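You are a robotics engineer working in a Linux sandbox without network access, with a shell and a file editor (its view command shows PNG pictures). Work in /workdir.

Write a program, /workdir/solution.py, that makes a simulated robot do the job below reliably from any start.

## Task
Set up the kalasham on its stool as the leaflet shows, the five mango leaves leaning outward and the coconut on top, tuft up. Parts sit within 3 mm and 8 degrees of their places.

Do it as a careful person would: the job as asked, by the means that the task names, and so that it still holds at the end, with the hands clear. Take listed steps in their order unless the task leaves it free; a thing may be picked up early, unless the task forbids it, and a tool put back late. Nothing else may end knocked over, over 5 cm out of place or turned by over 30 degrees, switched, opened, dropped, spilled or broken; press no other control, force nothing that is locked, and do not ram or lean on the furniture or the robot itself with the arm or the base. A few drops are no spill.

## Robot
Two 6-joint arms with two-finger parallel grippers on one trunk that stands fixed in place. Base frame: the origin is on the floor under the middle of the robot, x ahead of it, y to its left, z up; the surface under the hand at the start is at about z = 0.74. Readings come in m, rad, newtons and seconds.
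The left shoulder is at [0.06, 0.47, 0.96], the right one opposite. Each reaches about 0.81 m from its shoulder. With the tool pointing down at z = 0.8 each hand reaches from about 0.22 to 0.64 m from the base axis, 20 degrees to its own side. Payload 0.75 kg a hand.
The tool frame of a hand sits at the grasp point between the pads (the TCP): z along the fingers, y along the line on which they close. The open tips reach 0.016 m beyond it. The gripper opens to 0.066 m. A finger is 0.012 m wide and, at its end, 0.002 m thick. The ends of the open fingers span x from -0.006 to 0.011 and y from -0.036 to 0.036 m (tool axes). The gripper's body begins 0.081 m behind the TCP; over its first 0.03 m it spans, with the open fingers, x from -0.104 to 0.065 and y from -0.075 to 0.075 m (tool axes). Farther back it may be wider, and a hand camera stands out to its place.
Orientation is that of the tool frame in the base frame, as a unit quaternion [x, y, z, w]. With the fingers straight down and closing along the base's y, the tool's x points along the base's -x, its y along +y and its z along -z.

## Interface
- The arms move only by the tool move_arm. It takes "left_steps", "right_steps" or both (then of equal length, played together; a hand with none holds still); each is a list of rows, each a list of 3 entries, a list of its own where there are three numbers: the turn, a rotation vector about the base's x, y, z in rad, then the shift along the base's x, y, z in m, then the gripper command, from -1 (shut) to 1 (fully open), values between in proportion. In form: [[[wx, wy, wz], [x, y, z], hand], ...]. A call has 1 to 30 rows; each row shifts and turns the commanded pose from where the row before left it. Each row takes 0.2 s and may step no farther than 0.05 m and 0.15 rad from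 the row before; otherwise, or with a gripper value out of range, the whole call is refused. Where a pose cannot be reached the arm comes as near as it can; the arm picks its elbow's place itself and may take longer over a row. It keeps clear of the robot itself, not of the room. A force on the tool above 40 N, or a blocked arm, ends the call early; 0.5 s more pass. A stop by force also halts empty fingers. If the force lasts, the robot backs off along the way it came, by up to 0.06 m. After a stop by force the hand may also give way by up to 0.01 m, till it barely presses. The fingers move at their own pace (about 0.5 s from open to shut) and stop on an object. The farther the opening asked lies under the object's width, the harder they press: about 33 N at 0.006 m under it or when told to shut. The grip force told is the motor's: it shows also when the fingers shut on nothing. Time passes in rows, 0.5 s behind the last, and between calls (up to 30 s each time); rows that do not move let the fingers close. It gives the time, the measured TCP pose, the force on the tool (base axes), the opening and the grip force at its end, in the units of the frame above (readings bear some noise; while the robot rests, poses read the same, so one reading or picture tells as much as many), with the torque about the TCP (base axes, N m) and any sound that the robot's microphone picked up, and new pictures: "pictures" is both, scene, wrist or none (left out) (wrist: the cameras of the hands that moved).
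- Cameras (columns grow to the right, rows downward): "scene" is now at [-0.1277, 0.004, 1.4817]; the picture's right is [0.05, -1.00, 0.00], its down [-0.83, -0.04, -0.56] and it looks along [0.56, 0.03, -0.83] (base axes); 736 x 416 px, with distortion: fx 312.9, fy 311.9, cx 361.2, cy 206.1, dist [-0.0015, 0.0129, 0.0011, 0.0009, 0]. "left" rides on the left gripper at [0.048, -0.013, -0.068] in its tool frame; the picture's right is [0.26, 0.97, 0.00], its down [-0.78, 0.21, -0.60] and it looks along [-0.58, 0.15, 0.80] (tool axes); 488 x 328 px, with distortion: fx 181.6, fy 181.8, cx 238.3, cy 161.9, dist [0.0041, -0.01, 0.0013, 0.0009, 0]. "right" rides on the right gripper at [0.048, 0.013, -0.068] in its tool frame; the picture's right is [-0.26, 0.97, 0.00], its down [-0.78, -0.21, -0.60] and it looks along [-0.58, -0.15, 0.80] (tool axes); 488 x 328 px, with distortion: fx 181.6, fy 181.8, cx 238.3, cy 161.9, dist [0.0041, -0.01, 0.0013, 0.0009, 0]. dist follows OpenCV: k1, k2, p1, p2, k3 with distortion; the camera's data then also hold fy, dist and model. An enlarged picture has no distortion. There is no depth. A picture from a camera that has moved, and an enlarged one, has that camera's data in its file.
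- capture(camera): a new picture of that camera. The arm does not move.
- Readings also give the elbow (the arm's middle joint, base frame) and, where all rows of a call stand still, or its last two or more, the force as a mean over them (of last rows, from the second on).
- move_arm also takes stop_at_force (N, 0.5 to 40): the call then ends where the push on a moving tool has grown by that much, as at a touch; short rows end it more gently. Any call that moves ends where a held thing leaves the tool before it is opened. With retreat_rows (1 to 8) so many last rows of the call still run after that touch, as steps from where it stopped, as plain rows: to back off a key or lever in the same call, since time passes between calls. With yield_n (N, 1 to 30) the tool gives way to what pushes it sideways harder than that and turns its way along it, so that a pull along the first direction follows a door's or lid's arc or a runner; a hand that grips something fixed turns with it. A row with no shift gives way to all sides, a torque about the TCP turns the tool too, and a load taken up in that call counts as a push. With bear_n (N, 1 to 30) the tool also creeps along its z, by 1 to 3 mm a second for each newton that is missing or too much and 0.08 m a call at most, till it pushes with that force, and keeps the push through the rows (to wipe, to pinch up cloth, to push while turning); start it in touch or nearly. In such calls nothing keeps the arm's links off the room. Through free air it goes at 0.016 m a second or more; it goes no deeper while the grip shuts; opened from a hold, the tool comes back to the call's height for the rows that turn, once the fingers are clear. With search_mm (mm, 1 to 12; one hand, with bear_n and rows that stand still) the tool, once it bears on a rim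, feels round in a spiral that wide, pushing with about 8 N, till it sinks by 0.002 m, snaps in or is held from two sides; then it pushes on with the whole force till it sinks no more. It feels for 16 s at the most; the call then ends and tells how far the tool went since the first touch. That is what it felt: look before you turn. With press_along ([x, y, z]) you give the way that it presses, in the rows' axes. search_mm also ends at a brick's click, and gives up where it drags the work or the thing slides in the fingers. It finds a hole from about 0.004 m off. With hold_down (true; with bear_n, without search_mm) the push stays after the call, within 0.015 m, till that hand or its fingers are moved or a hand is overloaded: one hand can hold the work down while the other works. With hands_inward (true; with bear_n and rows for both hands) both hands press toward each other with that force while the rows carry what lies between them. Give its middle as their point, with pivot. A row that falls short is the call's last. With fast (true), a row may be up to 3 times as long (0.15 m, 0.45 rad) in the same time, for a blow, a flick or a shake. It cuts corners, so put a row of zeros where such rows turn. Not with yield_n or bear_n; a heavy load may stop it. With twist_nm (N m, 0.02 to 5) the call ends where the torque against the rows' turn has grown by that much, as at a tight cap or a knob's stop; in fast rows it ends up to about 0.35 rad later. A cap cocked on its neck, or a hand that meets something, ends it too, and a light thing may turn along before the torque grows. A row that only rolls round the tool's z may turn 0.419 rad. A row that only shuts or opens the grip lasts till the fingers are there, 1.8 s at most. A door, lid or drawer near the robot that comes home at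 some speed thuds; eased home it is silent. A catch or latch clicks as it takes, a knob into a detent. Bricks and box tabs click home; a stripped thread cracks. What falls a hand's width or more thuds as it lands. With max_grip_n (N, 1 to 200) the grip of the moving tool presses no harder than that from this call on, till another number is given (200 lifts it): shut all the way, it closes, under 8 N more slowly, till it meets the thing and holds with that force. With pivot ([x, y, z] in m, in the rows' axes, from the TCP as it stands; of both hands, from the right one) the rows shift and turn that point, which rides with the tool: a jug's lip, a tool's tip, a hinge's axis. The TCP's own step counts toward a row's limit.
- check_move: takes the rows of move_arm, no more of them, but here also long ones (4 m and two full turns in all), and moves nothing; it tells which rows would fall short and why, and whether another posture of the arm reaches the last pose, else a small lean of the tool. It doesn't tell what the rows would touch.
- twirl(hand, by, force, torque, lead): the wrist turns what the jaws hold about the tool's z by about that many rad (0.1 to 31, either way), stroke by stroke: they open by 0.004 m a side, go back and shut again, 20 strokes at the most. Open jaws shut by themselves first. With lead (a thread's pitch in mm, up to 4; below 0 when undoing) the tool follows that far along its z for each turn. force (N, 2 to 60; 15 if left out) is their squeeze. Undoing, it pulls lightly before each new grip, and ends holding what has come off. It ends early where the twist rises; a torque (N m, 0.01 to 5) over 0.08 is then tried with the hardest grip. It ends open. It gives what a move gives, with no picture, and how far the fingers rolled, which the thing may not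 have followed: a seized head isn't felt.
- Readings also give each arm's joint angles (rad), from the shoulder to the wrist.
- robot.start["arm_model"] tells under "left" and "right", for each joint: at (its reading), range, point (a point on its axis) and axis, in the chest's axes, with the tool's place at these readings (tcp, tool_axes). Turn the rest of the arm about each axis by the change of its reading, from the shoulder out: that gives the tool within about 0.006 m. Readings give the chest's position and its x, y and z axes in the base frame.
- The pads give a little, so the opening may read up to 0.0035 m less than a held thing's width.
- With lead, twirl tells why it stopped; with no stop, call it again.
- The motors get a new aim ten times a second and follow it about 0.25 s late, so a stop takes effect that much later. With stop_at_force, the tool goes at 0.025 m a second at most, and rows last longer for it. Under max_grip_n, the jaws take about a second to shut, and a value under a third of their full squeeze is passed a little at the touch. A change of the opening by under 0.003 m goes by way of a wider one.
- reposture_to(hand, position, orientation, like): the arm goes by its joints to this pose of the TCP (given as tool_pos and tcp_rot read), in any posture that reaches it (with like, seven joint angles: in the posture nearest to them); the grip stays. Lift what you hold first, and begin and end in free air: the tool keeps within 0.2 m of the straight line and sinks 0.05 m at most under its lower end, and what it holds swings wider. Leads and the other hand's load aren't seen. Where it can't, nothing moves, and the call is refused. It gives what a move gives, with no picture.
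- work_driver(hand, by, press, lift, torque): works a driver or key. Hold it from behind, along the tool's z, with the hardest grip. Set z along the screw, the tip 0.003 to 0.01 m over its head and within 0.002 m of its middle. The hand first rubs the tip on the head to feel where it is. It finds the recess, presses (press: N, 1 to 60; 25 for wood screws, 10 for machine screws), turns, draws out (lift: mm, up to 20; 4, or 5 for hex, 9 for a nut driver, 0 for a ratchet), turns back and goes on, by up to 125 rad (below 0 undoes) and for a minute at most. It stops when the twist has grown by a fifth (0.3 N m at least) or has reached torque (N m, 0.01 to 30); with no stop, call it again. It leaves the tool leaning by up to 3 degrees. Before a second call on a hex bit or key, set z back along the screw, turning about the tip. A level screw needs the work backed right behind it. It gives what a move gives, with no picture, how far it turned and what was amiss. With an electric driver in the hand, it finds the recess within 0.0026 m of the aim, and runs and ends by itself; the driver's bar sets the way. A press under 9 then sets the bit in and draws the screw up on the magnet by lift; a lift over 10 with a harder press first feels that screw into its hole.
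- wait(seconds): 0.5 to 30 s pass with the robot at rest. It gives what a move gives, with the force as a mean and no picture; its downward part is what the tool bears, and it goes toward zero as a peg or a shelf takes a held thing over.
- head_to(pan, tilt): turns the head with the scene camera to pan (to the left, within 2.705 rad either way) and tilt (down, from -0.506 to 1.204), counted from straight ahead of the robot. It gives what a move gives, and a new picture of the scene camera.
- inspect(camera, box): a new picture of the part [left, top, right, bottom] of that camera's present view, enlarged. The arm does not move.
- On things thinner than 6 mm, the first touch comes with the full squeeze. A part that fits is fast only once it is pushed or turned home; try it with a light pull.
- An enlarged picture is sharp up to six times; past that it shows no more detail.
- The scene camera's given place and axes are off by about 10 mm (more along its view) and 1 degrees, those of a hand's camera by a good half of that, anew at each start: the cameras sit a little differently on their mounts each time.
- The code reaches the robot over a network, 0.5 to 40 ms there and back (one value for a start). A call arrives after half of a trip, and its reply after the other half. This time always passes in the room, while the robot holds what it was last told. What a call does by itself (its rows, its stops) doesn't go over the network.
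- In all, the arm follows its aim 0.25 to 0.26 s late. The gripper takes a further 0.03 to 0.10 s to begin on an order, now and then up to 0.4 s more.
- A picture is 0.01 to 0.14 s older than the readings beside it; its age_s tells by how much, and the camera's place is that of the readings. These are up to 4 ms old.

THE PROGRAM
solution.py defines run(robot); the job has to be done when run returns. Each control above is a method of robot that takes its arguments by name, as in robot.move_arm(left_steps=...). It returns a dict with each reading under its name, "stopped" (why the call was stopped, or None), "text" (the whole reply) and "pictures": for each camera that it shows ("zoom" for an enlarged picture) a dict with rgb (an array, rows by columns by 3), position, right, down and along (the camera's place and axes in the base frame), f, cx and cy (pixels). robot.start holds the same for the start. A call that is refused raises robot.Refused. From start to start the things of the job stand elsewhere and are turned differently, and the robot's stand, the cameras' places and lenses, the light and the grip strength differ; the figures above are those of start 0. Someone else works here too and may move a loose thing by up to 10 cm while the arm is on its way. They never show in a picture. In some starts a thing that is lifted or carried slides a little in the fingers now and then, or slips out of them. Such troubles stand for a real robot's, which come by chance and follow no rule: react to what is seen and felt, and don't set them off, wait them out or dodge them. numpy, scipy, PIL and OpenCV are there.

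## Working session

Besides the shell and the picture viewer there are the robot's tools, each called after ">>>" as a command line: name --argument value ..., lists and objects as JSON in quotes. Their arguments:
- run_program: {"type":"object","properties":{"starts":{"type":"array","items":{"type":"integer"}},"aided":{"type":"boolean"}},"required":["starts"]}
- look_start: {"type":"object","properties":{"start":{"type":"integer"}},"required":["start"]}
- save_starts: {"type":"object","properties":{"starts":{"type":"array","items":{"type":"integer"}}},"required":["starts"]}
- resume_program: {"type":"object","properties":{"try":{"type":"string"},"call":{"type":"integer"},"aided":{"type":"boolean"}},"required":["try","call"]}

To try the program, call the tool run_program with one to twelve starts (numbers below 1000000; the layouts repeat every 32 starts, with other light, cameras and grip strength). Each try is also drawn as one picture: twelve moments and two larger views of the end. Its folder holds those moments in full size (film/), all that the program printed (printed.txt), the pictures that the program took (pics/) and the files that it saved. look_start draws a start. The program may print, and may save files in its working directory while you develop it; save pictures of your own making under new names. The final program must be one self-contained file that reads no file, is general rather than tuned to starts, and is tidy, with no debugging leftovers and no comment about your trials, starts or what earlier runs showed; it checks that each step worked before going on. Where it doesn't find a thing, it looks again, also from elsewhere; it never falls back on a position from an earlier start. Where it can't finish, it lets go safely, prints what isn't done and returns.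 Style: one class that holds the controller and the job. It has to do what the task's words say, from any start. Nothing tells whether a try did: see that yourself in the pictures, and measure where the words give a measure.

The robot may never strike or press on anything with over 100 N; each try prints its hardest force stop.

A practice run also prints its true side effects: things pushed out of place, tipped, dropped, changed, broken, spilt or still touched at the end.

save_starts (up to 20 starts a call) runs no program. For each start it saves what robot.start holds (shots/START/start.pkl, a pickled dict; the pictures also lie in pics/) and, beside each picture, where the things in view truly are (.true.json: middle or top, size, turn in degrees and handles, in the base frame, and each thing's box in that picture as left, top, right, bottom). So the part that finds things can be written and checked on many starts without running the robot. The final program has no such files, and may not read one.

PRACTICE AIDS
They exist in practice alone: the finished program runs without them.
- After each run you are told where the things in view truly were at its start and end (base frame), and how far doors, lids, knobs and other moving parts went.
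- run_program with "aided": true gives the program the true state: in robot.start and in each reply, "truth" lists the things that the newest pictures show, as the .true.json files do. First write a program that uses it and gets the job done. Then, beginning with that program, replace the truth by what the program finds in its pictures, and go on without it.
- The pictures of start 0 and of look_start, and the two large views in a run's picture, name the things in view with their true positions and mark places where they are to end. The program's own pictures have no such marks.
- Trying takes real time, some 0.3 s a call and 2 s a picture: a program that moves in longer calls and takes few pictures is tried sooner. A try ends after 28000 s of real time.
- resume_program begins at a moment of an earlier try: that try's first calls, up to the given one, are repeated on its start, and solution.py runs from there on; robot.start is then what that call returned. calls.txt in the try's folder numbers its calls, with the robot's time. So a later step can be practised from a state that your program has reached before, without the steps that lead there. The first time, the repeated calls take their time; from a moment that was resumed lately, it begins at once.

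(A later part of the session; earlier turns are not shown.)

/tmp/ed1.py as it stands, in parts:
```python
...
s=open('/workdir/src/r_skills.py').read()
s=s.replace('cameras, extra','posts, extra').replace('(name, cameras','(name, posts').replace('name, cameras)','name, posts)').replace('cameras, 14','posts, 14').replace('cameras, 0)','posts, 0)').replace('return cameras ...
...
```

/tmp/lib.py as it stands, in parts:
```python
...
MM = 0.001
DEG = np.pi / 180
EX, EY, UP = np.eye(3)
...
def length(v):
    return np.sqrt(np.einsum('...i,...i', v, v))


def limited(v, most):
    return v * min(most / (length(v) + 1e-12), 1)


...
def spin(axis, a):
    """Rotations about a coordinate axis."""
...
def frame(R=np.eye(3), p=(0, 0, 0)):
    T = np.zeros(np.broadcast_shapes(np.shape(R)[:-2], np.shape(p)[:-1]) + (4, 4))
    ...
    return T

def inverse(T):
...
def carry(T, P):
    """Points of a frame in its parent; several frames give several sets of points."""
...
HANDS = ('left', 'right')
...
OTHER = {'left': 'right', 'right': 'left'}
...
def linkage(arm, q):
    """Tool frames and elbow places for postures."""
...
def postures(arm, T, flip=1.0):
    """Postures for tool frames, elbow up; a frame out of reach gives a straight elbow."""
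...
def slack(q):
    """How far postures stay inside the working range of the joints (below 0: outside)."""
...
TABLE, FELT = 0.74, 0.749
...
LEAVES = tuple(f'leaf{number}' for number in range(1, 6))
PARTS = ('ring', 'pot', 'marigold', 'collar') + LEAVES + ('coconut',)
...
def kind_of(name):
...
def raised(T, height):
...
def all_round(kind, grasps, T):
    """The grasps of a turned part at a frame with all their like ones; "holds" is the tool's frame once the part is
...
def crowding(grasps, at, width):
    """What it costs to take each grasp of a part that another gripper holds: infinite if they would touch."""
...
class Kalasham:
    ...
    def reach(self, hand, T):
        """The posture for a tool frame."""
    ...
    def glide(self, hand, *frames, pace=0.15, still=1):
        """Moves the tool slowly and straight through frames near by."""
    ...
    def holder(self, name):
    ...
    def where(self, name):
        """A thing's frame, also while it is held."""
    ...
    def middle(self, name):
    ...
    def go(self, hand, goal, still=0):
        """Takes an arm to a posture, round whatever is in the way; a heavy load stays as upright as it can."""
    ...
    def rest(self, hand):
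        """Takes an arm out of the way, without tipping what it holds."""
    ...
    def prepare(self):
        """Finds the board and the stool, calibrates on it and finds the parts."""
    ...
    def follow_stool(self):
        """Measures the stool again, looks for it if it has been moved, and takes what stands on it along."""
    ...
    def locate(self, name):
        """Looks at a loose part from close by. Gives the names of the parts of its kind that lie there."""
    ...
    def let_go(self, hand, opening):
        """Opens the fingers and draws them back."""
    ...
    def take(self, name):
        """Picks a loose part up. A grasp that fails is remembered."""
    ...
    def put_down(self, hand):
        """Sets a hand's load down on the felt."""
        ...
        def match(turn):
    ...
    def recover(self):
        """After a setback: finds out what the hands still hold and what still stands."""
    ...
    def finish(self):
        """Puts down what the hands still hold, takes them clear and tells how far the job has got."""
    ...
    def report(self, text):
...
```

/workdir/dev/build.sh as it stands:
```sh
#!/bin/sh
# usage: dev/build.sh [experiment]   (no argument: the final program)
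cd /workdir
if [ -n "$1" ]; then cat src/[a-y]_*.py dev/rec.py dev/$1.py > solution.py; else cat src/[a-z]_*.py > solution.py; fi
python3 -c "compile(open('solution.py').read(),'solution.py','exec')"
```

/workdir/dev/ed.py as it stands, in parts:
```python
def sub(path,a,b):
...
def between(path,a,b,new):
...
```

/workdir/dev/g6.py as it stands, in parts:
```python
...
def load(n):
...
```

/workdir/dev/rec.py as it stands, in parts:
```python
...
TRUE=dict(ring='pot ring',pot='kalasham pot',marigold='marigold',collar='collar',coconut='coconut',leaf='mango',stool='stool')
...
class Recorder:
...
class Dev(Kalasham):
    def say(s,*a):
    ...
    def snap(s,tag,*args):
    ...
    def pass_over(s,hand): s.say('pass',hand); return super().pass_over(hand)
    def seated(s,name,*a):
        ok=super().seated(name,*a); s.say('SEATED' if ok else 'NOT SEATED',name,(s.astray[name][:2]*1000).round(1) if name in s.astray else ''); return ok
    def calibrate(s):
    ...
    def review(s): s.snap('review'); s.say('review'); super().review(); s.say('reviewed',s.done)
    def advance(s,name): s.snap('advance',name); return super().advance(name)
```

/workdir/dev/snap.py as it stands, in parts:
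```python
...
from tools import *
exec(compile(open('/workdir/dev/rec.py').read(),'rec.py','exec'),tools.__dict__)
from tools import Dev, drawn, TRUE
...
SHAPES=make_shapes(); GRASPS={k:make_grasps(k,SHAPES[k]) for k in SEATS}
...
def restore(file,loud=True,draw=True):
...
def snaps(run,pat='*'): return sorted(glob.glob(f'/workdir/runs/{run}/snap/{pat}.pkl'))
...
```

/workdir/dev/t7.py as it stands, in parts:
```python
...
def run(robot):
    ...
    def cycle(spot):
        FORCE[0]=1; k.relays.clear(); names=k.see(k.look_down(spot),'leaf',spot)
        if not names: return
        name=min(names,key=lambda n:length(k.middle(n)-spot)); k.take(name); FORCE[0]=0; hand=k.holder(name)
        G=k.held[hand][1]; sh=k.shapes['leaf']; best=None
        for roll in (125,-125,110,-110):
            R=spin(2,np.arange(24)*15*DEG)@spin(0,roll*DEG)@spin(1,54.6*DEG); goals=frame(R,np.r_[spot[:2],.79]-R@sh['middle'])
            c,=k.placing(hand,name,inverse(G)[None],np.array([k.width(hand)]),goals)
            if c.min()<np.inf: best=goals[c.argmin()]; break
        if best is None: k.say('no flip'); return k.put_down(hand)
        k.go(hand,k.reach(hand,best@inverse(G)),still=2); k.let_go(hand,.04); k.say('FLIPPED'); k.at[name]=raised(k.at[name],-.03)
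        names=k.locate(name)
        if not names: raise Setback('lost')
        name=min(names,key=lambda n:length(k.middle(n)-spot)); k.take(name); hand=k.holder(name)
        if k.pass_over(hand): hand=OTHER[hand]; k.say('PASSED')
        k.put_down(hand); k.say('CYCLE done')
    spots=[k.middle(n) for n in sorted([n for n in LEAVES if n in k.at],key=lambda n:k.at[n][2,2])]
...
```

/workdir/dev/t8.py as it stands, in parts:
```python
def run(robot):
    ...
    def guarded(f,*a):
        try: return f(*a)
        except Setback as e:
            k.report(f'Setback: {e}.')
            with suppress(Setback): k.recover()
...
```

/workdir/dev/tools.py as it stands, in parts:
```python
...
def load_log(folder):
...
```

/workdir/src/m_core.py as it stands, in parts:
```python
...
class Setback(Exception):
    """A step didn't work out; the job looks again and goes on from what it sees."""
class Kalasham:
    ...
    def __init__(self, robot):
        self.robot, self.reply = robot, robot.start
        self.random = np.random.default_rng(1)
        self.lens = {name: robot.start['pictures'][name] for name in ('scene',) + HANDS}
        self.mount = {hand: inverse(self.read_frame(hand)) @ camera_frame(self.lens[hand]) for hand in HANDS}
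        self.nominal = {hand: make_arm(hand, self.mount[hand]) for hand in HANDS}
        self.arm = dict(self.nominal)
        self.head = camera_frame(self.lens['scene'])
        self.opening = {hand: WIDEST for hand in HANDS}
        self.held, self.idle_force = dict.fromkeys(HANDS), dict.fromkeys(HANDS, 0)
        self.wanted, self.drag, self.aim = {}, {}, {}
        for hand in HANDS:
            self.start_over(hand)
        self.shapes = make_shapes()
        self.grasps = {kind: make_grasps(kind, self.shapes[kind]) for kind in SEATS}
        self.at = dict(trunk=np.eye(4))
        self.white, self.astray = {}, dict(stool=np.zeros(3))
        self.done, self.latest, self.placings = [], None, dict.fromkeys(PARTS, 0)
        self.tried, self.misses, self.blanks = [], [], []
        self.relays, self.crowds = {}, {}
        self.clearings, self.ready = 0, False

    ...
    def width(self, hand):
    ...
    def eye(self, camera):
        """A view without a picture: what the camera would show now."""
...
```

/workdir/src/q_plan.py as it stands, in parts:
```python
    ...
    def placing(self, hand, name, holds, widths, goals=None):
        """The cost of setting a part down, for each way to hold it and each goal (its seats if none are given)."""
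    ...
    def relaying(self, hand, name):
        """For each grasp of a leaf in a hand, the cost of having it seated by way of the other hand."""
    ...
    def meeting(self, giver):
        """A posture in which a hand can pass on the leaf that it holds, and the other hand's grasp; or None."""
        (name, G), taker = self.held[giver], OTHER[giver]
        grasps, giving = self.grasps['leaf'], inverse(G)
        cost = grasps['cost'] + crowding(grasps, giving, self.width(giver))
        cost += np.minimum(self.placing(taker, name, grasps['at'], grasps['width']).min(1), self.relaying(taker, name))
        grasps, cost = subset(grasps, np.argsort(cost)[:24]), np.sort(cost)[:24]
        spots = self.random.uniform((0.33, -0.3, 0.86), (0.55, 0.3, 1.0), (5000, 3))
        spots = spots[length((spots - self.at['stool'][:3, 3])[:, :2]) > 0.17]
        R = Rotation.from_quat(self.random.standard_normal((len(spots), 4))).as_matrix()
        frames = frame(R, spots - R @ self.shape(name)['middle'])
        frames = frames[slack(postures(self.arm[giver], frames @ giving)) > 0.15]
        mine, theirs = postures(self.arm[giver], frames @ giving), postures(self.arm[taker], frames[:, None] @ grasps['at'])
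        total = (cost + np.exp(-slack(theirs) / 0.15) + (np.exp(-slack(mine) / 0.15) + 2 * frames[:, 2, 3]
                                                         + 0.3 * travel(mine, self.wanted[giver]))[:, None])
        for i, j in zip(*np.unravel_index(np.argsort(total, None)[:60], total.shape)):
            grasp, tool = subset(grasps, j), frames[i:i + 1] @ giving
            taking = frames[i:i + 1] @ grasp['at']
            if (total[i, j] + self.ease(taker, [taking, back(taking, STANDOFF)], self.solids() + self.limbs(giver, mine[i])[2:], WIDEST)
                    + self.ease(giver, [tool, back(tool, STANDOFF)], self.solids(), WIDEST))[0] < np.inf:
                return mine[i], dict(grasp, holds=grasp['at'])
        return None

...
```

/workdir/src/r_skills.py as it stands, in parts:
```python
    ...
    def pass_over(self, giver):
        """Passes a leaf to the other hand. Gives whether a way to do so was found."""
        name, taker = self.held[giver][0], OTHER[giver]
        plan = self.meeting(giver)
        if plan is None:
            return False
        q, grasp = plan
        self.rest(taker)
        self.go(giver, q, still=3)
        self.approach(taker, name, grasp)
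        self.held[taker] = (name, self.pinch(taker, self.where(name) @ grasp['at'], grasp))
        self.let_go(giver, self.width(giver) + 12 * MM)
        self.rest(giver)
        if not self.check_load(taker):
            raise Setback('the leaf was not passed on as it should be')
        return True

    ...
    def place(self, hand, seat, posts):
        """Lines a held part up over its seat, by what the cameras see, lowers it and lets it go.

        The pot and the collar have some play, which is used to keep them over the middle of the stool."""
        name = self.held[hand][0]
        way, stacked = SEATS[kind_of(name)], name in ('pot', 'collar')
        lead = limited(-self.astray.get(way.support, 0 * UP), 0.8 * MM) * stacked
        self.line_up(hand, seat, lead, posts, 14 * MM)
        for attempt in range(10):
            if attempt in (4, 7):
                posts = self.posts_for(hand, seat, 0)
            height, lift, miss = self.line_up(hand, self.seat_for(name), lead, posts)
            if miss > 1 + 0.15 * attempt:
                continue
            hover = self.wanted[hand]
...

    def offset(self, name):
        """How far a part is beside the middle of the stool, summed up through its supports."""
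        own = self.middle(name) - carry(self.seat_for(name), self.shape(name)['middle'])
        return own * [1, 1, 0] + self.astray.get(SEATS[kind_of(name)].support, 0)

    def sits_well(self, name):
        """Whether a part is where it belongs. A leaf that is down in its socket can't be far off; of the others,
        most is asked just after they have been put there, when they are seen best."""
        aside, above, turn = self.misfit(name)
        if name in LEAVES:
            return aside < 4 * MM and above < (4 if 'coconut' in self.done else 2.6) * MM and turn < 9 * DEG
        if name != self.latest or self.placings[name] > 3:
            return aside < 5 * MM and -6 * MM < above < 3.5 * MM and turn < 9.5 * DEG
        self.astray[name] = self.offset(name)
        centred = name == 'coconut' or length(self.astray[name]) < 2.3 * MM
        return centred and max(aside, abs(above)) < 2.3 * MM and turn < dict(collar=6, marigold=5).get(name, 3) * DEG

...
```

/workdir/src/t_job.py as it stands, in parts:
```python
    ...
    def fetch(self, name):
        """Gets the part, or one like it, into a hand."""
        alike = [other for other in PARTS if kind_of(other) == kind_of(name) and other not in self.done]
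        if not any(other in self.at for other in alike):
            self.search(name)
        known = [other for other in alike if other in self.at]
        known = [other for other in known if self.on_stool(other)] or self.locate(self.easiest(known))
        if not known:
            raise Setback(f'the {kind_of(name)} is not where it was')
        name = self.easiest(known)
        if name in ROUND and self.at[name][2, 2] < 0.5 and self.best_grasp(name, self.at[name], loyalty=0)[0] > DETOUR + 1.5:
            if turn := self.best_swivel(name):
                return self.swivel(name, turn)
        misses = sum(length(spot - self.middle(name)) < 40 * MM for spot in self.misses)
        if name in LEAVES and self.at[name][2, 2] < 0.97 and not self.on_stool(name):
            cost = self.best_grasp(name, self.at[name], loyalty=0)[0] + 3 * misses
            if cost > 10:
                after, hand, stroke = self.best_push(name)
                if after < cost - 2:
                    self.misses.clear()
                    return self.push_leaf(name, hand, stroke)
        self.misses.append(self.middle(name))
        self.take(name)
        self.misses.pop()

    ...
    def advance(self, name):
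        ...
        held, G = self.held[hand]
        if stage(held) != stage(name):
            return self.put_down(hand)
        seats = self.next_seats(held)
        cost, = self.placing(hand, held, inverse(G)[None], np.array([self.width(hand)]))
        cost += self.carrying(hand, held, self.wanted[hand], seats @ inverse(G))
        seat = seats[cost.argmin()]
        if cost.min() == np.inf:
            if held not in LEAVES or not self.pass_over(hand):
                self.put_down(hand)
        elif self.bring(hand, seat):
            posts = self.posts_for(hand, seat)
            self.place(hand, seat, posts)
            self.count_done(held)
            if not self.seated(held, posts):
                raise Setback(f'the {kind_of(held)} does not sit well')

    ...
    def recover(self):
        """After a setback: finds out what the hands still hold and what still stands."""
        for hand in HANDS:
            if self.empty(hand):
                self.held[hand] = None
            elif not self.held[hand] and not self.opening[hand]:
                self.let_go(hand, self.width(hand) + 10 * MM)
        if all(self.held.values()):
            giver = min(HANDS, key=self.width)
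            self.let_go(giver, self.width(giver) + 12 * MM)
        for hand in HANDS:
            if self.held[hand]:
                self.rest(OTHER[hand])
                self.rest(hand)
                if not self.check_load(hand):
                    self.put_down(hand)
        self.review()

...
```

```bash
cd /workdir && export OMP_NUM_THREADS=1 && cat > dev/o2.py <<'EOF'
from snap import *
import re
D={}
for run in sorted(glob.glob('/workdir/runs/0[23]*')):
    if not os.path.exists(run+'/log.pkl') or not os.path.exists(run+'/log.txt'): continue
    ev=[(int(m[1]),m[2],np.array([float(m[3]),float(m[4])])) for l in open(run+'/log.txt') if (m:=re.match(r'\s*(\d+)\s+\d+s SEATED (\w+) \[\s*(\S+)\s+(\S+)\s*\]',l))]
    if not ev: continue
    try: L=load_log(run)
    except Exception as e: continue
    last={}; at={}
    for i,(n,kw,r) in enumerate(L):
        for t in r.get('truth') or []:
            for k,v in TRUE.items():
                if v in t['name'] and k!='leaf': last[k]=np.array(t['centre'])
        at[i]=dict(last)
    for i,k,own in ev:
        if k in at[i] and 'stool' in at[i]: D.setdefault(k,[]).append(np.r_[own,((at[i][k]-at[i]['stool'])[:2]*1000)])
    for k in ('ring','pot','marigold','collar','coconut'):
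        if 'coconut' in last and abs(last['coconut'][2]-.95)<.002 and len(ev)>4: D.setdefault('end '+k,[]).append(np.r_[0,0,((last[k]-last['stool'])[:2]*1000)])
for k,v in D.items():
    v=np.array(v); print('%-13s n=%d own'%(k,len(v)),v[:,:2].mean(0).round(2),v[:,:2].std(0).round(2),'truth',v[:,2:].mean(0).round(2),v[:,2:].std(0).round(2),'diff',(v[:,2:]-v[:,:2]).mean(0).round(2),(v[:,2:]-v[:,:2]).std(0).round(2),'>2.9:',(length(v[:,2:])>2.9).sum())
EOF
python3 dev/o2.py
```

```text
ring          n=41 own [-0.26 -0.28] [0.44 0.65] truth [-0.54 -0.15] [0.55 0.68] diff [-0.28  0.14] [0.54 0.44] >2.9: 0
pot           n=40 own [-0.52 -0.3 ] [0.66 0.67] truth [-0.38 -0.55] [0.8  0.74] diff [ 0.15 -0.25] [0.58 0.6 ] >2.9: 0
collar        n=25 own [-0.53 -0.5 ] [0.73 0.66] truth [-0.4  -1.36] [0.94 0.93] diff [ 0.13 -0.86] [1.03 0.93] >2.9: 3
coconut       n=16 own [-0.99 -0.43] [0.86 0.83] truth [-0.81 -1.94] [1.18 0.66] diff [ 0.17 -1.51] [1.25 0.72] >2.9: 4
marigold      n=16 own [-0.62 -0.47] [0.97 1.02] truth [-0.5  -0.81] [1.06 0.88] diff [ 0.12 -0.34] [0.47 0.43] >2.9: 1
end ring      n=10 own [0. 0.] [0. 0.] truth [-0.1 -0.6] [0.3  0.66] diff [-0.1 -0.6] [0.3  0.66] >2.9: 0
end pot       n=10 own [0. 0.] [0. 0.] truth [-0.3 -1.2] [0.64 0.6 ] diff [-0.3 -1.2] [0.64 0.6 ] >2.9: 0
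end marigold  n=10 own [0. 0.] [0. 0.] truth [-0.7 -1.1] [0.64 0.7 ] diff [-0.7 -1.1] [0.64 0.7 ] >2.9: 0
end collar    n=10 own [0. 0.] [0. 0.] truth [-0.3 -2. ] [0.9  0.89] diff [-0.3 -2. ] [0.9  0.89] >2.9: 3
end coconut   n=10 own [0. 0.] [0. 0.] truth [-0.6 -1.9] [1.28 0.7 ] diff [-0.6 -1.9] [1.28 0.7 ] >2.9: 3
```

```bash
cd /workdir && export OMP_NUM_THREADS=1 && cat > dev/o3.py <<'EOF'
from snap import *
rows={}
for run in sorted(glob.glob('/workdir/runs/0[23]*')):
    seen=set()
    for f in sorted(glob.glob(run+'/snap/*_advance.pkl')):
        st,args,*tr=pickle.load(open(f,'rb'))
        if 'pot' not in st['done']: continue
        key=kind_of(st['done'][-1])
        if key in seen: continue
        seen.add(key); at=st['at']; n=st['done'][-1]
        rows.setdefault(key,[]).append(np.r_[at['pot'][:2,2]/DEG,at['stool'][:2,2]/DEG,at[n][:2,2]/DEG,(at[n]-at['stool'])[:2,3]*1000])
for k,v in rows.items():
    v=np.array(v); print(k,len(v),'pot lean, stool lean, own lean, own origin off',v.mean(0).round(2),v.std(0).round(2))
EOF
python3 dev/o3.py; grep -n "def calibrated" -A36 src/e_dots.py; grep -n "def make_ring" -A12 src/c_solids.py
```

```text
76:def calibrated(sightings, mounts, head, stool):
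77-    """Arms, head camera and stool frame that best explain views of the dots, and the misfit of each view."""
78-    count = len(ERROR_SPREAD)
79-    spread = np.r_[ERROR_SPREAD, ERROR_SPREAD, [12 * MM] * 3, [1.2 * DEG] * 3, 0.1, 0.1, 0.3]
80-    own = dict(left=np.arange(count), right=count + np.arange(count), scene=2 * count + np.arange(6))
81-
82-    def unpack(u):
83-        x = u * spread
84-        return ({hand: make_arm(hand, mounts[hand], x[own[hand]]) for hand in HANDS},
85-                frame(rot(x[-6:-3]) @ head[:3, :3], head[:3, 3] + x[-9:-6]),
86-                frame(spin(2, x[-1]) @ stool[:3, :3], stool[:3, 3] + np.r_[x[-3:-1], 0]))
87-
88-    def misfit(state, view, numbers, uv):
89-        arm = state[0].get(view['camera'])
90-        T = state[1] if arm is None else linkage(arm, view['q'])[0] @ arm['mount']
91-        return (project(dict(view, T=T), stool_dots(state[2])[numbers]) - uv).ravel()
92-
93-    u = np.zeros(len(spread))
94-    for step in range(5):
95-        state, nudged = unpack(u), [unpack(u + 1e-3 * d) for d in np.eye(len(u))]
96-        normal_matrix, pull, misses = np.eye(len(u)), -u, []
97-        for sighting in sightings:
98-            camera, off = sighting[0]['camera'], misfit(state, *sighting)
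99-            J = np.zeros((len(off), len(u)))
100-            for i in np.r_[own[camera], -3:0]:
101-                J[:, i] = (misfit(nudged[i], *sighting) - off) / 1e-3
102-            # Each view of a hand is also off by the play in its joints.
103-            play = J[:, own[camera][:6]] / ERROR_SPREAD[:6] * (0 if camera == 'scene' else 0.0015)
104-            W = np.linalg.inv(play @ play.T + 0.15 ** 2 * np.eye(len(off)))
105-            W /= max(off @ W @ off / 60, 1) if step > 2 else 1
106-            normal_matrix, pull = normal_matrix + J.T @ W @ J, pull - J.T @ W @ off
107-            misses.append(length(off.reshape(-1, 2)).mean())
108-        u = u + np.linalg.solve(normal_matrix, pull)
109-    return (*unpack(u), np.array(misses))
110-
111-
178:def make_ring(outer=35.0, inner=30.0, half=11.0, bevel=1.2):
179-    """The origin is in its middle."""
180-    outline = [(inner, -half), (outer - bevel, -half), (outer, bevel - half), (outer, half - bevel), (outer - bevel, half),
181-               (inner, half)]
182-    creases = [(inner, -half), (inner, half), (outer, bevel - half), (outer, half - bevel)]
183-    return lathe(np.array(outline) * MM, np.array(creases) * MM, [np.array([(outer, 2 - half), (outer, half - 2)]) * MM])
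184-
185-
186-def make_pot(foot=(26.0, 4.0), belly=(32.2, 39.8, 47.7, 49.9, 45.8, 36.9, 30.1), neck=(27.5, 27.5), lip=34.2,
187-             mouth=(31.05, 24.5, 91.7), top=99.0):
188-    side = smooth(np.column_stack([belly + neck, (5, 14, 28, 43, 58, 69, 75, 81, 89)]))
189-    outline = np.vstack([[(0, 0), (foot[0], 0), foot], side, [(lip, top), (mouth[0], top), mouth[1:], (mouth[1], 78),
190-                                                               (44, 50), (40, 22), (24, 5), (0, 5)]])Traceback (most recent call last):
  File "/workdir/dev/o3.py", line 6, in <module>
    st,args,*tr=pickle.load(open(f,'rb'))
                ~~~~~~~~~~~^^^^^^^^^^^^^^
EOFError: Ran out of input
```

```bash
cd /workdir && export OMP_NUM_THREADS=1 && sed -i 's/        st,args,\*tr=pickle.load(open(f,.rb.))/        if os.path.getsize(f)==0: continue\n        st,args,*tr=pickle.load(open(f,"rb"))/' dev/o3.py && python3 dev/o3.py
```

```text
pot 38 pot lean, stool lean, own lean, own origin off [ 0.15 -0.16 -0.22  0.01  0.15 -0.16 -0.46 -0.36] [0.19 0.22 0.22 0.15 0.19 0.22 0.8  0.68]
marigold 27 pot lean, stool lean, own lean, own origin off [-0.01  0.04 -0.23  0.02 -0.46 -0.24 -0.07 -0.71] [0.2  0.15 0.22 0.17 1.02 0.91 1.08 0.96]
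collar 25 pot lean, stool lean, own lean, own origin off [-0.15 -0.2  -0.23  0.02 -0.37 -0.11 -0.26 -1.18] [0.34 0.23 0.22 0.17 0.13 0.11 0.95 0.7 ]
leaf 21 pot lean, stool lean, own lean, own origin off [-0.12 -0.17 -0.22  0.    1.82 -0.86 36.59 -5.56] [ 0.35  0.23  0.24  0.16  0.69  1.93  2.94 25.21]
coconut 1 pot lean, stool lean, own lean, own origin off [ 0.14  0.02 -0.38 -0.21  0.32  0.85 -0.8  -3.1 ] [0. 0. 0. 0. 0. 0. 0. 0.]
```

```bash
cd /workdir && export OMP_NUM_THREADS=1 && cat > dev/o4.py <<'EOF'
from snap import *
rows={}
for run in sorted(glob.glob('/workdir/runs/0[23]*')):
    if not os.path.exists(run+'/log.pkl'): continue
    seen=set(); L=None
    for f in sorted(glob.glob(run+'/snap/*_advance.pkl')+glob.glob(run+'/snap/*_review.pkl')):
        if os.path.getsize(f)==0: continue
        st,args,*tr=pickle.load(open(f,'rb'))
        if not st['done'] or 'astray' not in st: continue
        n=st['done'][-1]
        if n in seen or n in LEAVES or n not in st['astray']: continue
        seen.add(n); at=st['at']
        if L is None: L=load_log(run)
        last={}
        for nm,kw,r in L[:int(os.path.basename(f)[:4])+1]:
            for t in r.get('truth') or []:
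                for k in (n,'stool'):
                    if TRUE[k] in t['name']: last[k]=np.array(t['centre'])
        if len(last)<2: continue
        tr=(last[n]-last['stool'])[:2]*1000; direct=(carry(at[n],SHAPES[n]['middle'])-at['stool'][:3,3])[:2]*1000
        if length(tr)<5: rows.setdefault(n,[]).append(np.r_[tr-direct,tr-st['astray'][n][:2]*1000,tr])
for k,v in rows.items():
    v=np.array(v); print(k,len(v),'truth-direct, truth-summed, truth',v.mean(0).round(2),v.std(0).round(2))
EOF
python3 dev/o4.py
```

```text
ring 41 truth-direct, truth-summed, truth [-0.27  0.13 -0.28  0.13 -0.54 -0.15] [0.54 0.45 0.55 0.45 0.55 0.68]
pot 38 truth-direct, truth-summed, truth [-0.01 -0.15  0.2  -0.34 -0.32 -0.66] [0.51 0.51 0.68 0.61 0.86 0.7 ]
marigold 34 truth-direct, truth-summed, truth [-0.5  -0.08  0.38 -0.53 -0.59 -0.94] [0.73 0.5  0.74 0.71 1.72 1.3 ]
collar 25 truth-direct, truth-summed, truth [-0.12 -0.22 -0.   -0.95 -0.48 -1.44] [0.81 0.63 1.1  0.85 0.98 0.9 ]
coconut 15 truth-direct, truth-summed, truth [-0.2  -0.07  0.22 -1.73 -0.8  -2.  ] [0.68 0.64 1.28 0.77 1.11 0.63]
```

```bash
cd /workdir && cat > /tmp/e4.py <<'EOF'
import sys; sys.path.insert(0,'/workdir/dev')
from ed import *
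sub('q_plan.py','''        """A posture in which a hand can pass on the leaf that it holds, and the other hand's grasp; or None."""
        (name, G), taker = self.held[giver], OTHER[giver]
        grasps, giving = self.grasps['leaf'], inverse(G)
        cost = grasps['cost'] + crowding(grasps, giving, self.width(giver))
        cost += np.minimum(self.placing(taker, name, grasps['at'], grasps['width']).min(1), self.relaying(taker, name))
''','''        """A posture in which a hand can pass on the part that it holds, and the other hand's grasp; or None."""
        (name, G), taker = self.held[giver], OTHER[giver]
        grasps, giving = all_round(kind_of(name), self.grasps[kind_of(name)], np.eye(4)), inverse(G)
        cost = self.placing(taker, name, grasps['at'], grasps['width']).min(1)
        if name in LEAVES:
            cost = np.minimum(cost, self.relaying(taker, name))
        cost += grasps['cost'] + crowding(grasps, giving, self.width(giver))
''')
sub('q_plan.py',"return mine[i], dict(grasp, holds=grasp['at'])","return mine[i], grasp")
sub('r_skills.py','"""Passes a leaf to the other hand.','"""Passes a part to the other hand.')
sub('r_skills.py',"raise Setback('the leaf was not passed on as it should be')","raise Setback(f'the {kind_of(name)} was not passed on as it should be')")
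sub('t_job.py',"if held not in LEAVES or not self.pass_over(hand):","if kind_of(held) not in ('leaf', 'collar') or not self.pass_over(hand):")
# ---- offset
between('r_skills.py','    def offset(self, name):','    def sits_well','''    def offset(self, name):
        """How far a part is beside the middle of the stool."""
        return (self.middle(name) - self.at['stool'][:3, 3]) * [1, 1, 0]

''')
sub('r_skills.py',"lead = limited(-self.astray.get(way.support, 0 * UP), 0.8 * MM) * stacked","lead = limited((self.at['stool'] - seat)[:3, 3] * [1, 1, 0], MM) * stacked")
sub('r_skills.py','''        self.astray[name] = self.offset(name)
        centred = name == 'coconut' or length(self.astray[name]) < 2.3 * MM
''','''        centred = name == 'coconut' or length(self.offset(name)) < 2.4 * MM
''')
sub('m_core.py',"self.white, self.astray = {}, dict(stool=np.zeros(3))","self.white = {}")
sub('t_job.py','''        alike = [other for other in PARTS if kind_of(other) == kind_of(name) and other not in self.done]
''','''        for hand in HANDS:
            self.rest(hand)
        self.follow_stool()
        alike = [other for other in PARTS if kind_of(other) == kind_of(name) and other not in self.done]
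''')
sub('/workdir/dev/rec.py',"(s.astray[name][:2]*1000).round(1) if name in s.astray else ''","(s.offset(name)[:2]*1000).round(1) if name not in LEAVES else ''")
sub('/workdir/dev/rec.py',"    def advance(s,name): s.snap","    most=1250\n    def advance(s,name):\n        if s.robot.n>s.most: s.patience=0; raise Setback('too long')\n        s.snap")
sub('/workdir/dev/rec.py',"s.snap('advance',name); return super().advance(name)","s.snap('advance',name); return super().advance(name)")
EOF
python3 /tmp/e4.py; tail -5 dev/rec.py; export OMP_NUM_THREADS=1; cat > dev/v5.py <<'EOF'
from snap import *
for f in snaps('036_start357','04[1-9]*_advance')[:6]+snaps('036_start364','03[4-9]*_advance')[:6]:
    k,_=restore(f,loud=False,draw=False); h=k.holder('collar')
    if not h: continue
    for i in range(2):
        t=time.time(); p=k.meeting(h)
        if p is None: print(f[-30:],None); continue
        q,g=p; T=linkage(k.arm[h],q)[0]; C=T@k.held[h][1]
        print(f[-30:],h,'at',C[:3,3].round(2),'axis',C[:3,2].round(2),'w',g['width'],'cost',g['cost'],'slack %.2f %.2f'%(slack(q),slack(postures(k.arm[OTHER[h]],C@g['at']))),'%.1fs'%(time.time()-t))
EOF
python3 dev/v5.py
```

```text
    def review(s): s.snap('review'); s.say('review'); super().review(); s.say('reviewed',s.done)
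    most=1250
    def advance(s,name):
        if s.robot.n>s.most: s.patience=0; raise Setback('too long')
        s.snap('advance',name); return super().advance(name)
start357/snap/0417_advance.pkl right at [ 0.37 -0.18  0.87] axis [-0.44  0.85 -0.29] w 0.009000000000000001 cost 0.0 slack 0.55 0.40 0.0s
start357/snap/0417_advance.pkl right at [ 0.35 -0.13  0.88] axis [-0.45  0.76 -0.47] w 0.009000000000000001 cost 0.0 slack 0.67 0.40 0.0s
start357/snap/0436_advance.pkl right at [ 0.35 -0.16  0.92] axis [-0.55  0.78 -0.3 ] w 0.009000000000000001 cost 0.0 slack 0.52 0.47 0.0s
start357/snap/0436_advance.pkl right at [0.35 0.1  0.91] axis [ 0.22  0.95 -0.21] w 0.009000000000000001 cost 0.0 slack 0.41 0.49 0.0s
start357/snap/0456_advance.pkl right at [0.36 0.09 0.94] axis [-0.29  0.96 -0.06] w 0.009000000000000001 cost 0.0 slack 0.50 0.68 0.1s
start357/snap/0456_advance.pkl right at [0.36 0.12 0.89] axis [-0.11  0.97 -0.2 ] w 0.009000000000000001 cost 0.0 slack 0.46 0.77 0.0s
start364/snap/0341_advance.pkl left at [0.34 0.11 0.88] axis [-0.27 -0.96  0.08] w 0.009000000000000001 cost 0.0 slack 0.47 0.56 0.0s
start364/snap/0341_advance.pkl left at [ 0.35 -0.1   0.86] axis [ 0.12 -0.99 -0.06] w 0.009000000000000001 cost 0.0 slack 0.37 0.68 0.0s
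start364/snap/0361_advance.pkl left at [0.36 0.13 0.87] axis [ 0.05 -0.99 -0.1 ] w 0.009000000000000001 cost 0.0 slack 0.55 0.51 0.0s
start364/snap/0361_advance.pkl left at [ 0.34 -0.03  0.92] axis [-0.17 -0.93 -0.33] w 0.009000000000000001 cost 0.0 slack 0.66 0.70 0.0s
start364/snap/0382_advance.pkl left at [ 0.33 -0.11  0.88] axis [ 0.02 -0.99 -0.12] w 0.009000000000000001 cost 0.0 slack 0.49 0.55 0.0s
start364/snap/0382_advance.pkl left at [ 0.34 -0.04  0.87] axis [-0.4  -0.71 -0.58] w 0.009000000000000001 cost 0.0 slack 0.55 0.44 0.0s
```

```bash
cd /workdir && cat > dev/t12.py <<'EOF'
class Flip(Dev):
    def bring(k,hand,seat):
        k.say('WOULD BRING',k.where('collar')[2,2].round(2)); k.put_down(hand); k.rest(hand); raise StopIteration
def flip(k):
    k.locate('collar'); spot=k.middle('collar'); g=k.grasps['collar']; old=g['cost'].copy(); g['cost']=old-3*(np.abs(g['at'][:,2,2])<.8)*(g['width']>.008)*(g['width']<.01)
    try: k.take('collar')
    finally: g['cost']=old
    hand=k.holder('collar'); G=k.held[hand][1]; sh=k.shapes['collar']
    R=Rotation.random(6000).as_matrix(); R=R[R[:,2,2]<-.3]; goals=frame(R,spot*[1,1,0]+(FELT+.008-((sh['skin']-sh['middle'])@R[:,2].T).min(0))[:,None]*UP-R@sh['middle'])
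    c,=k.placing(hand,'collar',inverse(G)[None],np.array([k.width(hand)]),goals); c=c+4*R[:,2,2]
    if c.min()==np.inf: k.say('no flip'); return k.put_down(hand)
    T=goals[c.argmin()]@inverse(G); k.go(hand,k.reach(hand,raised(T,.02)),still=1); k.glide(hand,T); k.let_go(hand,.04); k.say('FLIPPED',goals[c.argmin()][2,2]); k.at['collar']=frame(spin(0,np.pi),spot+.015*UP)
def run(robot):
    k=Flip(Recorder(robot)); t0=time.process_time(); k.prepare(); k.clear_early=lambda:False
    for cycle in range(2):
        try:
            flip(k)
            for _ in range(6):
                try: k.advance('collar')
                except Setback as e: k.report(f'Setback: {e}.'); k.recover()
        except StopIteration: k.say('CYCLE done')
        except Setback as e: k.report(f'Setback: {e}.'); k.recover()
    k.finish(); k.say('cpu',time.process_time()-t0)
EOF
dev/build.sh t12
```

```text
(no output)
```

>>> run_program --starts '[357,364]' --aided true

```text
start 357: the program crashed; ended at 131 s after 56 calls; force stops 0; side effects: none; picture: runs/037_start357/film.png
truly, at the start (base frame, m): kalasham stool middle [0.484, -0.027, 0.764], turned -91.0 degrees; brass pot ring middle [0.298, 0.051, 0.76], turned 1.0 degrees; kalasham pot middle [0.534, 0.166, 0.798], turned -75.0 degrees; marigold ring middle [0.313, 0.262, 0.757], turned -90.0 degrees; brass leaf collar middle [0.349, -0.222, 0.765], turned -5.0 degrees; enamel mango leaf middle [0.503, -0.179, 0.767], turned 127.0 degrees; enamel mango leaf middle [0.326, -0.035, 0.747], turned -9.0 degrees; enamel mango leaf middle [0.529, -0.244, 0.751], turned -52.0 degrees; enamel mango leaf middle [0.566, -0.37, 0.751], turned -97.0 degrees; enamel mango leaf middle [0.391, -0.335, 0.75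], turned -180.0 degrees; turmeric coconut middle [0.45, 0.318, 0.817], turned -154.0 degrees; red felt board middle [0.454, -0.027, 0.753], turned -91.0 degrees
truly, at the end (base frame, m): kalasham stool middle [0.484, -0.027, 0.764], turned -91.0 degrees; brass pot ring middle [0.298, 0.051, 0.76], turned 1.0 degrees; kalasham pot middle [0.534, 0.166, 0.798], turned -75.0 degrees; marigold ring middle [0.313, 0.262, 0.757], turned -90.0 degrees; brass leaf collar middle [0.349, -0.222, 0.765], turned -5.0 degrees; enamel mango leaf middle [0.503, -0.179, 0.767], turned 127.0 degrees; enamel mango leaf middle [0.326, -0.035, 0.747], turned -9.0 degrees; enamel mango leaf middle [0.529, -0.244, 0.751], turned -52.0 degrees; enamel mango leaf middle [0.566, -0.37, 0.751], turned -97.0 degrees; enamel mango leaf middle [0.391, -0.335, 0.75], turned -180.0 degrees; turmeric coconut middle [0.45, 0.318, 0.817], turned -154.0 degrees; red felt board middle [0.454, -0.027, 0.753], turned -91.0 degrees
Traceback (most recent call last):
  File "solution.py", line 2877, in run
    flip(k)
    ~~~~^^^
  File "solution.py", line 2865, in flip
    k.locate('collar'); spot=k.middle('collar'); g=k.grasps['collar']; old=g['cost'].copy(); g['cost']=old-3*(np.abs(g['at'][:,2,2])<.8)*(g['width']>.008)*(g['width']<.01)
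    ~~~~~~~~^^^^^^^^^^
  File "solution.py", line 1923, in locate
    names = self.see(self.look_down(spot, face), kind_of(name), spot)
  File "solution.py", line 2817, in see
    RATED.clear(); s.snap('see',[s.packed(v) for v in views],kind,near); f=super().see(views,kind,near,least)
                   ~~~~~~^^^^^^^^^^^^^^^^^^^^^^^^^^^^^^^^^^^^^^^^^^^^^^
  File "solution.py", line 2797, in snap
    os.makedirs('snap',exist_ok=True); pickle.dump((s.state(),args,s.robot.truth),open('snap/%04d_%s.pkl'%(s.robot.n,tag),'wb'))
                                       ~~~~~~~~~~~^^^^^^^^^^^^^^^^^^^^^^^^^^^^^^^^^^^^^^^^^^^^^^^^^^^^^^^^^^^^^^^^^^^^^^^^^^^^^^
AttributeError: Can't get local object 'run.<locals>.<lambda>'

start 364: the program crashed; ended at 118 s after 60 calls; force stops 0; side effects: none; picture: runs/037_start364/film.png
truly, at the start (base frame, m): kalasham stool middle [0.497, 0.004, 0.764], turned 85.0 degrees; brass pot ring middle [0.275, -0.063, 0.757], turned 71.0 degrees; kalasham pot middle [0.52, 0.165, 0.798], turned -90.0 degrees; marigold ring middle [0.365, 0.357, 0.757], turned -62.0 degrees; brass leaf collar middle [0.332, -0.213, 0.765], turned -62.0 degrees; enamel mango leaf middle [0.601, -0.325, 0.747], turned 108.0 degrees; enamel mango leaf middle [0.389, -0.369, 0.751], turned 149.0 degrees; enamel mango leaf middle [0.597, -0.418, 0.741], turned -2.0 degrees; enamel mango leaf middle [0.52, -0.203, 0.761], turned -173.0 degrees; enamel mango leaf middle [0.468, -0.412, 0.747], turned -7.0 degrees; turmeric coconut middle [0.545, 0.375, 0.817], turned -111.0 degrees; red felt board middle [0.45, -0.01, 0.753], turned -90.0 degrees
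truly, at the end (base frame, m): kalasham stool middle [0.497, 0.004, 0.764], turned 85.0 degrees; brass pot ring middle [0.275, -0.063, 0.757], turned 71.0 degrees; kalasham pot middle [0.52, 0.165, 0.798], turned -90.0 degrees; marigold ring middle [0.365, 0.357, 0.757], turned -62.0 degrees; brass leaf collar middle [0.332, -0.213, 0.765], turned -62.0 degrees; enamel mango leaf middle [0.601, -0.325, 0.747], turned 108.0 degrees; enamel mango leaf middle [0.389, -0.369, 0.751], turned 149.0 degrees; enamel mango leaf middle [0.597, -0.418, 0.741], turned -2.0 degrees; enamel mango leaf middle [0.52, -0.203, 0.761], turned -173.0 degrees; enamel mango leaf middle [0.468, -0.412, 0.747], turned -7.0 degrees; turmeric coconut middle [0.545, 0.375, 0.817], turned -111.0 degrees; red felt board middle [0.45, -0.01, 0.753], turned -90.0 degrees; kalasham leaflet middle [0.754, -0.044, 0.873], turned -90.0 degrees
Traceback (most recent call last):
  File "solution.py", line 2877, in run
    flip(k)
    ~~~~^^^
  File "solution.py", line 2865, in flip
    k.locate('collar'); spot=k.middle('collar'); g=k.grasps['collar']; old=g['cost'].copy(); g['cost']=old-3*(np.abs(g['at'][:,2,2])<.8)*(g['width']>.008)*(g['width']<.01)
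    ~~~~~~~~^^^^^^^^^^
  File "solution.py", line 1923, in locate
    names = self.see(self.look_down(spot, face), kind_of(name), spot)
  File "solution.py", line 2817, in see
    RATED.clear(); s.snap('see',[s.packed(v) for v in views],kind,near); f=super().see(views,kind,near,least)
                   ~~~~~~^^^^^^^^^^^^^^^^^^^^^^^^^^^^^^^^^^^^^^^^^^^^^^
  File "solution.py", line 2797, in snap
    os.makedirs('snap',exist_ok=True); pickle.dump((s.state(),args,s.robot.truth),open('snap/%04d_%s.pkl'%(s.robot.n,tag),'wb'))
                                       ~~~~~~~~~~~^^^^^^^^^^^^^^^^^^^^^^^^^^^^^^^^^^^^^^^^^^^^^^^^^^^^^^^^^^^^^^^^^^^^^^^^^^^^^^
AttributeError: Can't get local object 'run.<locals>.<lambda>'
```

```bash
cd /workdir && sed -i 's/; k.clear_early=lambda:False//; s/^class Flip(Dev):/class Flip(Dev):\n    def clear_early(k): return False/' dev/t12.py && dev/build.sh t12
```

```text
(no output)
```

>>> run_program --starts '[357,364]' --aided true

```text
start 357: the program ran to its end; ended at 263 s after 124 calls; force stops 0; side effects: none; picture: runs/038_start357/film.png
truly, at the start (base frame, m): kalasham stool middle [0.484, -0.027, 0.764], turned -91.0 degrees; brass pot ring middle [0.298, 0.051, 0.76], turned 1.0 degrees; kalasham pot middle [0.534, 0.166, 0.798], turned -75.0 degrees; marigold ring middle [0.313, 0.262, 0.757], turned -90.0 degrees; brass leaf collar middle [0.349, -0.222, 0.765], turned -5.0 degrees; enamel mango leaf middle [0.503, -0.179, 0.767], turned 127.0 degrees; enamel mango leaf middle [0.326, -0.035, 0.747], turned -9.0 degrees; enamel mango leaf middle [0.529, -0.244, 0.751], turned -52.0 degrees; enamel mango leaf middle [0.566, -0.37, 0.751], turned -97.0 degrees; enamel mango leaf middle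 [0.391, -0.335, 0.75], turned -180.0 degrees; turmeric coconut middle [0.45, 0.318, 0.817], turned -154.0 degrees; red felt board middle [0.454, -0.027, 0.753], turned -91.0 degrees
truly, at the end (base frame, m): kalasham stool middle [0.484, -0.027, 0.764], turned -91.0 degrees; brass pot ring middle [0.298, 0.051, 0.76], turned 1.0 degrees; kalasham pot middle [0.534, 0.166, 0.798], turned -75.0 degrees; marigold ring middle [0.313, 0.262, 0.757], turned -90.0 degrees; brass leaf collar middle [0.403, 0.107, 0.765], turned 78.0 degrees; enamel mango leaf middle [0.503, -0.179, 0.767], turned 127.0 degrees; enamel mango leaf middle [0.326, -0.035, 0.747], turned -9.0 degrees; enamel mango leaf middle [0.529, -0.244, 0.751], turned -52.0 degrees; enamel mango leaf middle [0.566, -0.37, 0.751], turned -97.0 degrees; enamel mango leaf middle [0.391, -0.335, 0.75], turned -180.0 degrees; turmeric coconut middle [0.45, 0.318, 0.817], turned -154.0 degrees

start 364: the program ran to its end; ended at 354 s after 174 calls; force stops 0; side effects: none; picture: runs/038_start364/film.png
truly, at the start (base frame, m): kalasham stool middle [0.497, 0.004, 0.764], turned 85.0 degrees; brass pot ring middle [0.275, -0.063, 0.757], turned 71.0 degrees; kalasham pot middle [0.52, 0.165, 0.798], turned -90.0 degrees; marigold ring middle [0.365, 0.357, 0.757], turned -62.0 degrees; brass leaf collar middle [0.332, -0.213, 0.765], turned -62.0 degrees; enamel mango leaf middle [0.601, -0.325, 0.747], turned 108.0 degrees; enamel mango leaf middle [0.389, -0.369, 0.751], turned 149.0 degrees; enamel mango leaf middle [0.597, -0.418, 0.741], turned -2.0 degrees; enamel mango leaf middle [0.52, -0.203, 0.761], turned -173.0 degrees; enamel mango leaf middle [0.468,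 -0.412, 0.747], turned -7.0 degrees; turmeric coconut middle [0.545, 0.375, 0.817], turned -111.0 degrees; red felt board middle [0.45, -0.01, 0.753], turned -90.0 degrees
truly, at the end (base frame, m): kalasham stool middle [0.499, 0.004, 0.764], turned 85.0 degrees; brass pot ring middle [0.275, -0.063, 0.757], turned 71.0 degrees; kalasham pot middle [0.52, 0.165, 0.798], turned -90.0 degrees; marigold ring middle [0.365, 0.357, 0.757], turned -62.0 degrees; brass leaf collar middle [0.333, 0.009, 0.765], turned -47.0 degrees; enamel mango leaf middle [0.601, -0.325, 0.747], turned 108.0 degrees; enamel mango leaf middle [0.389, -0.369, 0.751], turned 149.0 degrees; enamel mango leaf middle [0.597, -0.418, 0.741], turned -2.0 degrees; enamel mango leaf middle [0.52, -0.203, 0.761], turned -173.0 degrees; enamel mango leaf middle [0.468, -0.412, 0.747], turned -7.0 degrees; turmeric coconut middle [0.545, 0.375, 0.817], turned -111.0 degrees
```

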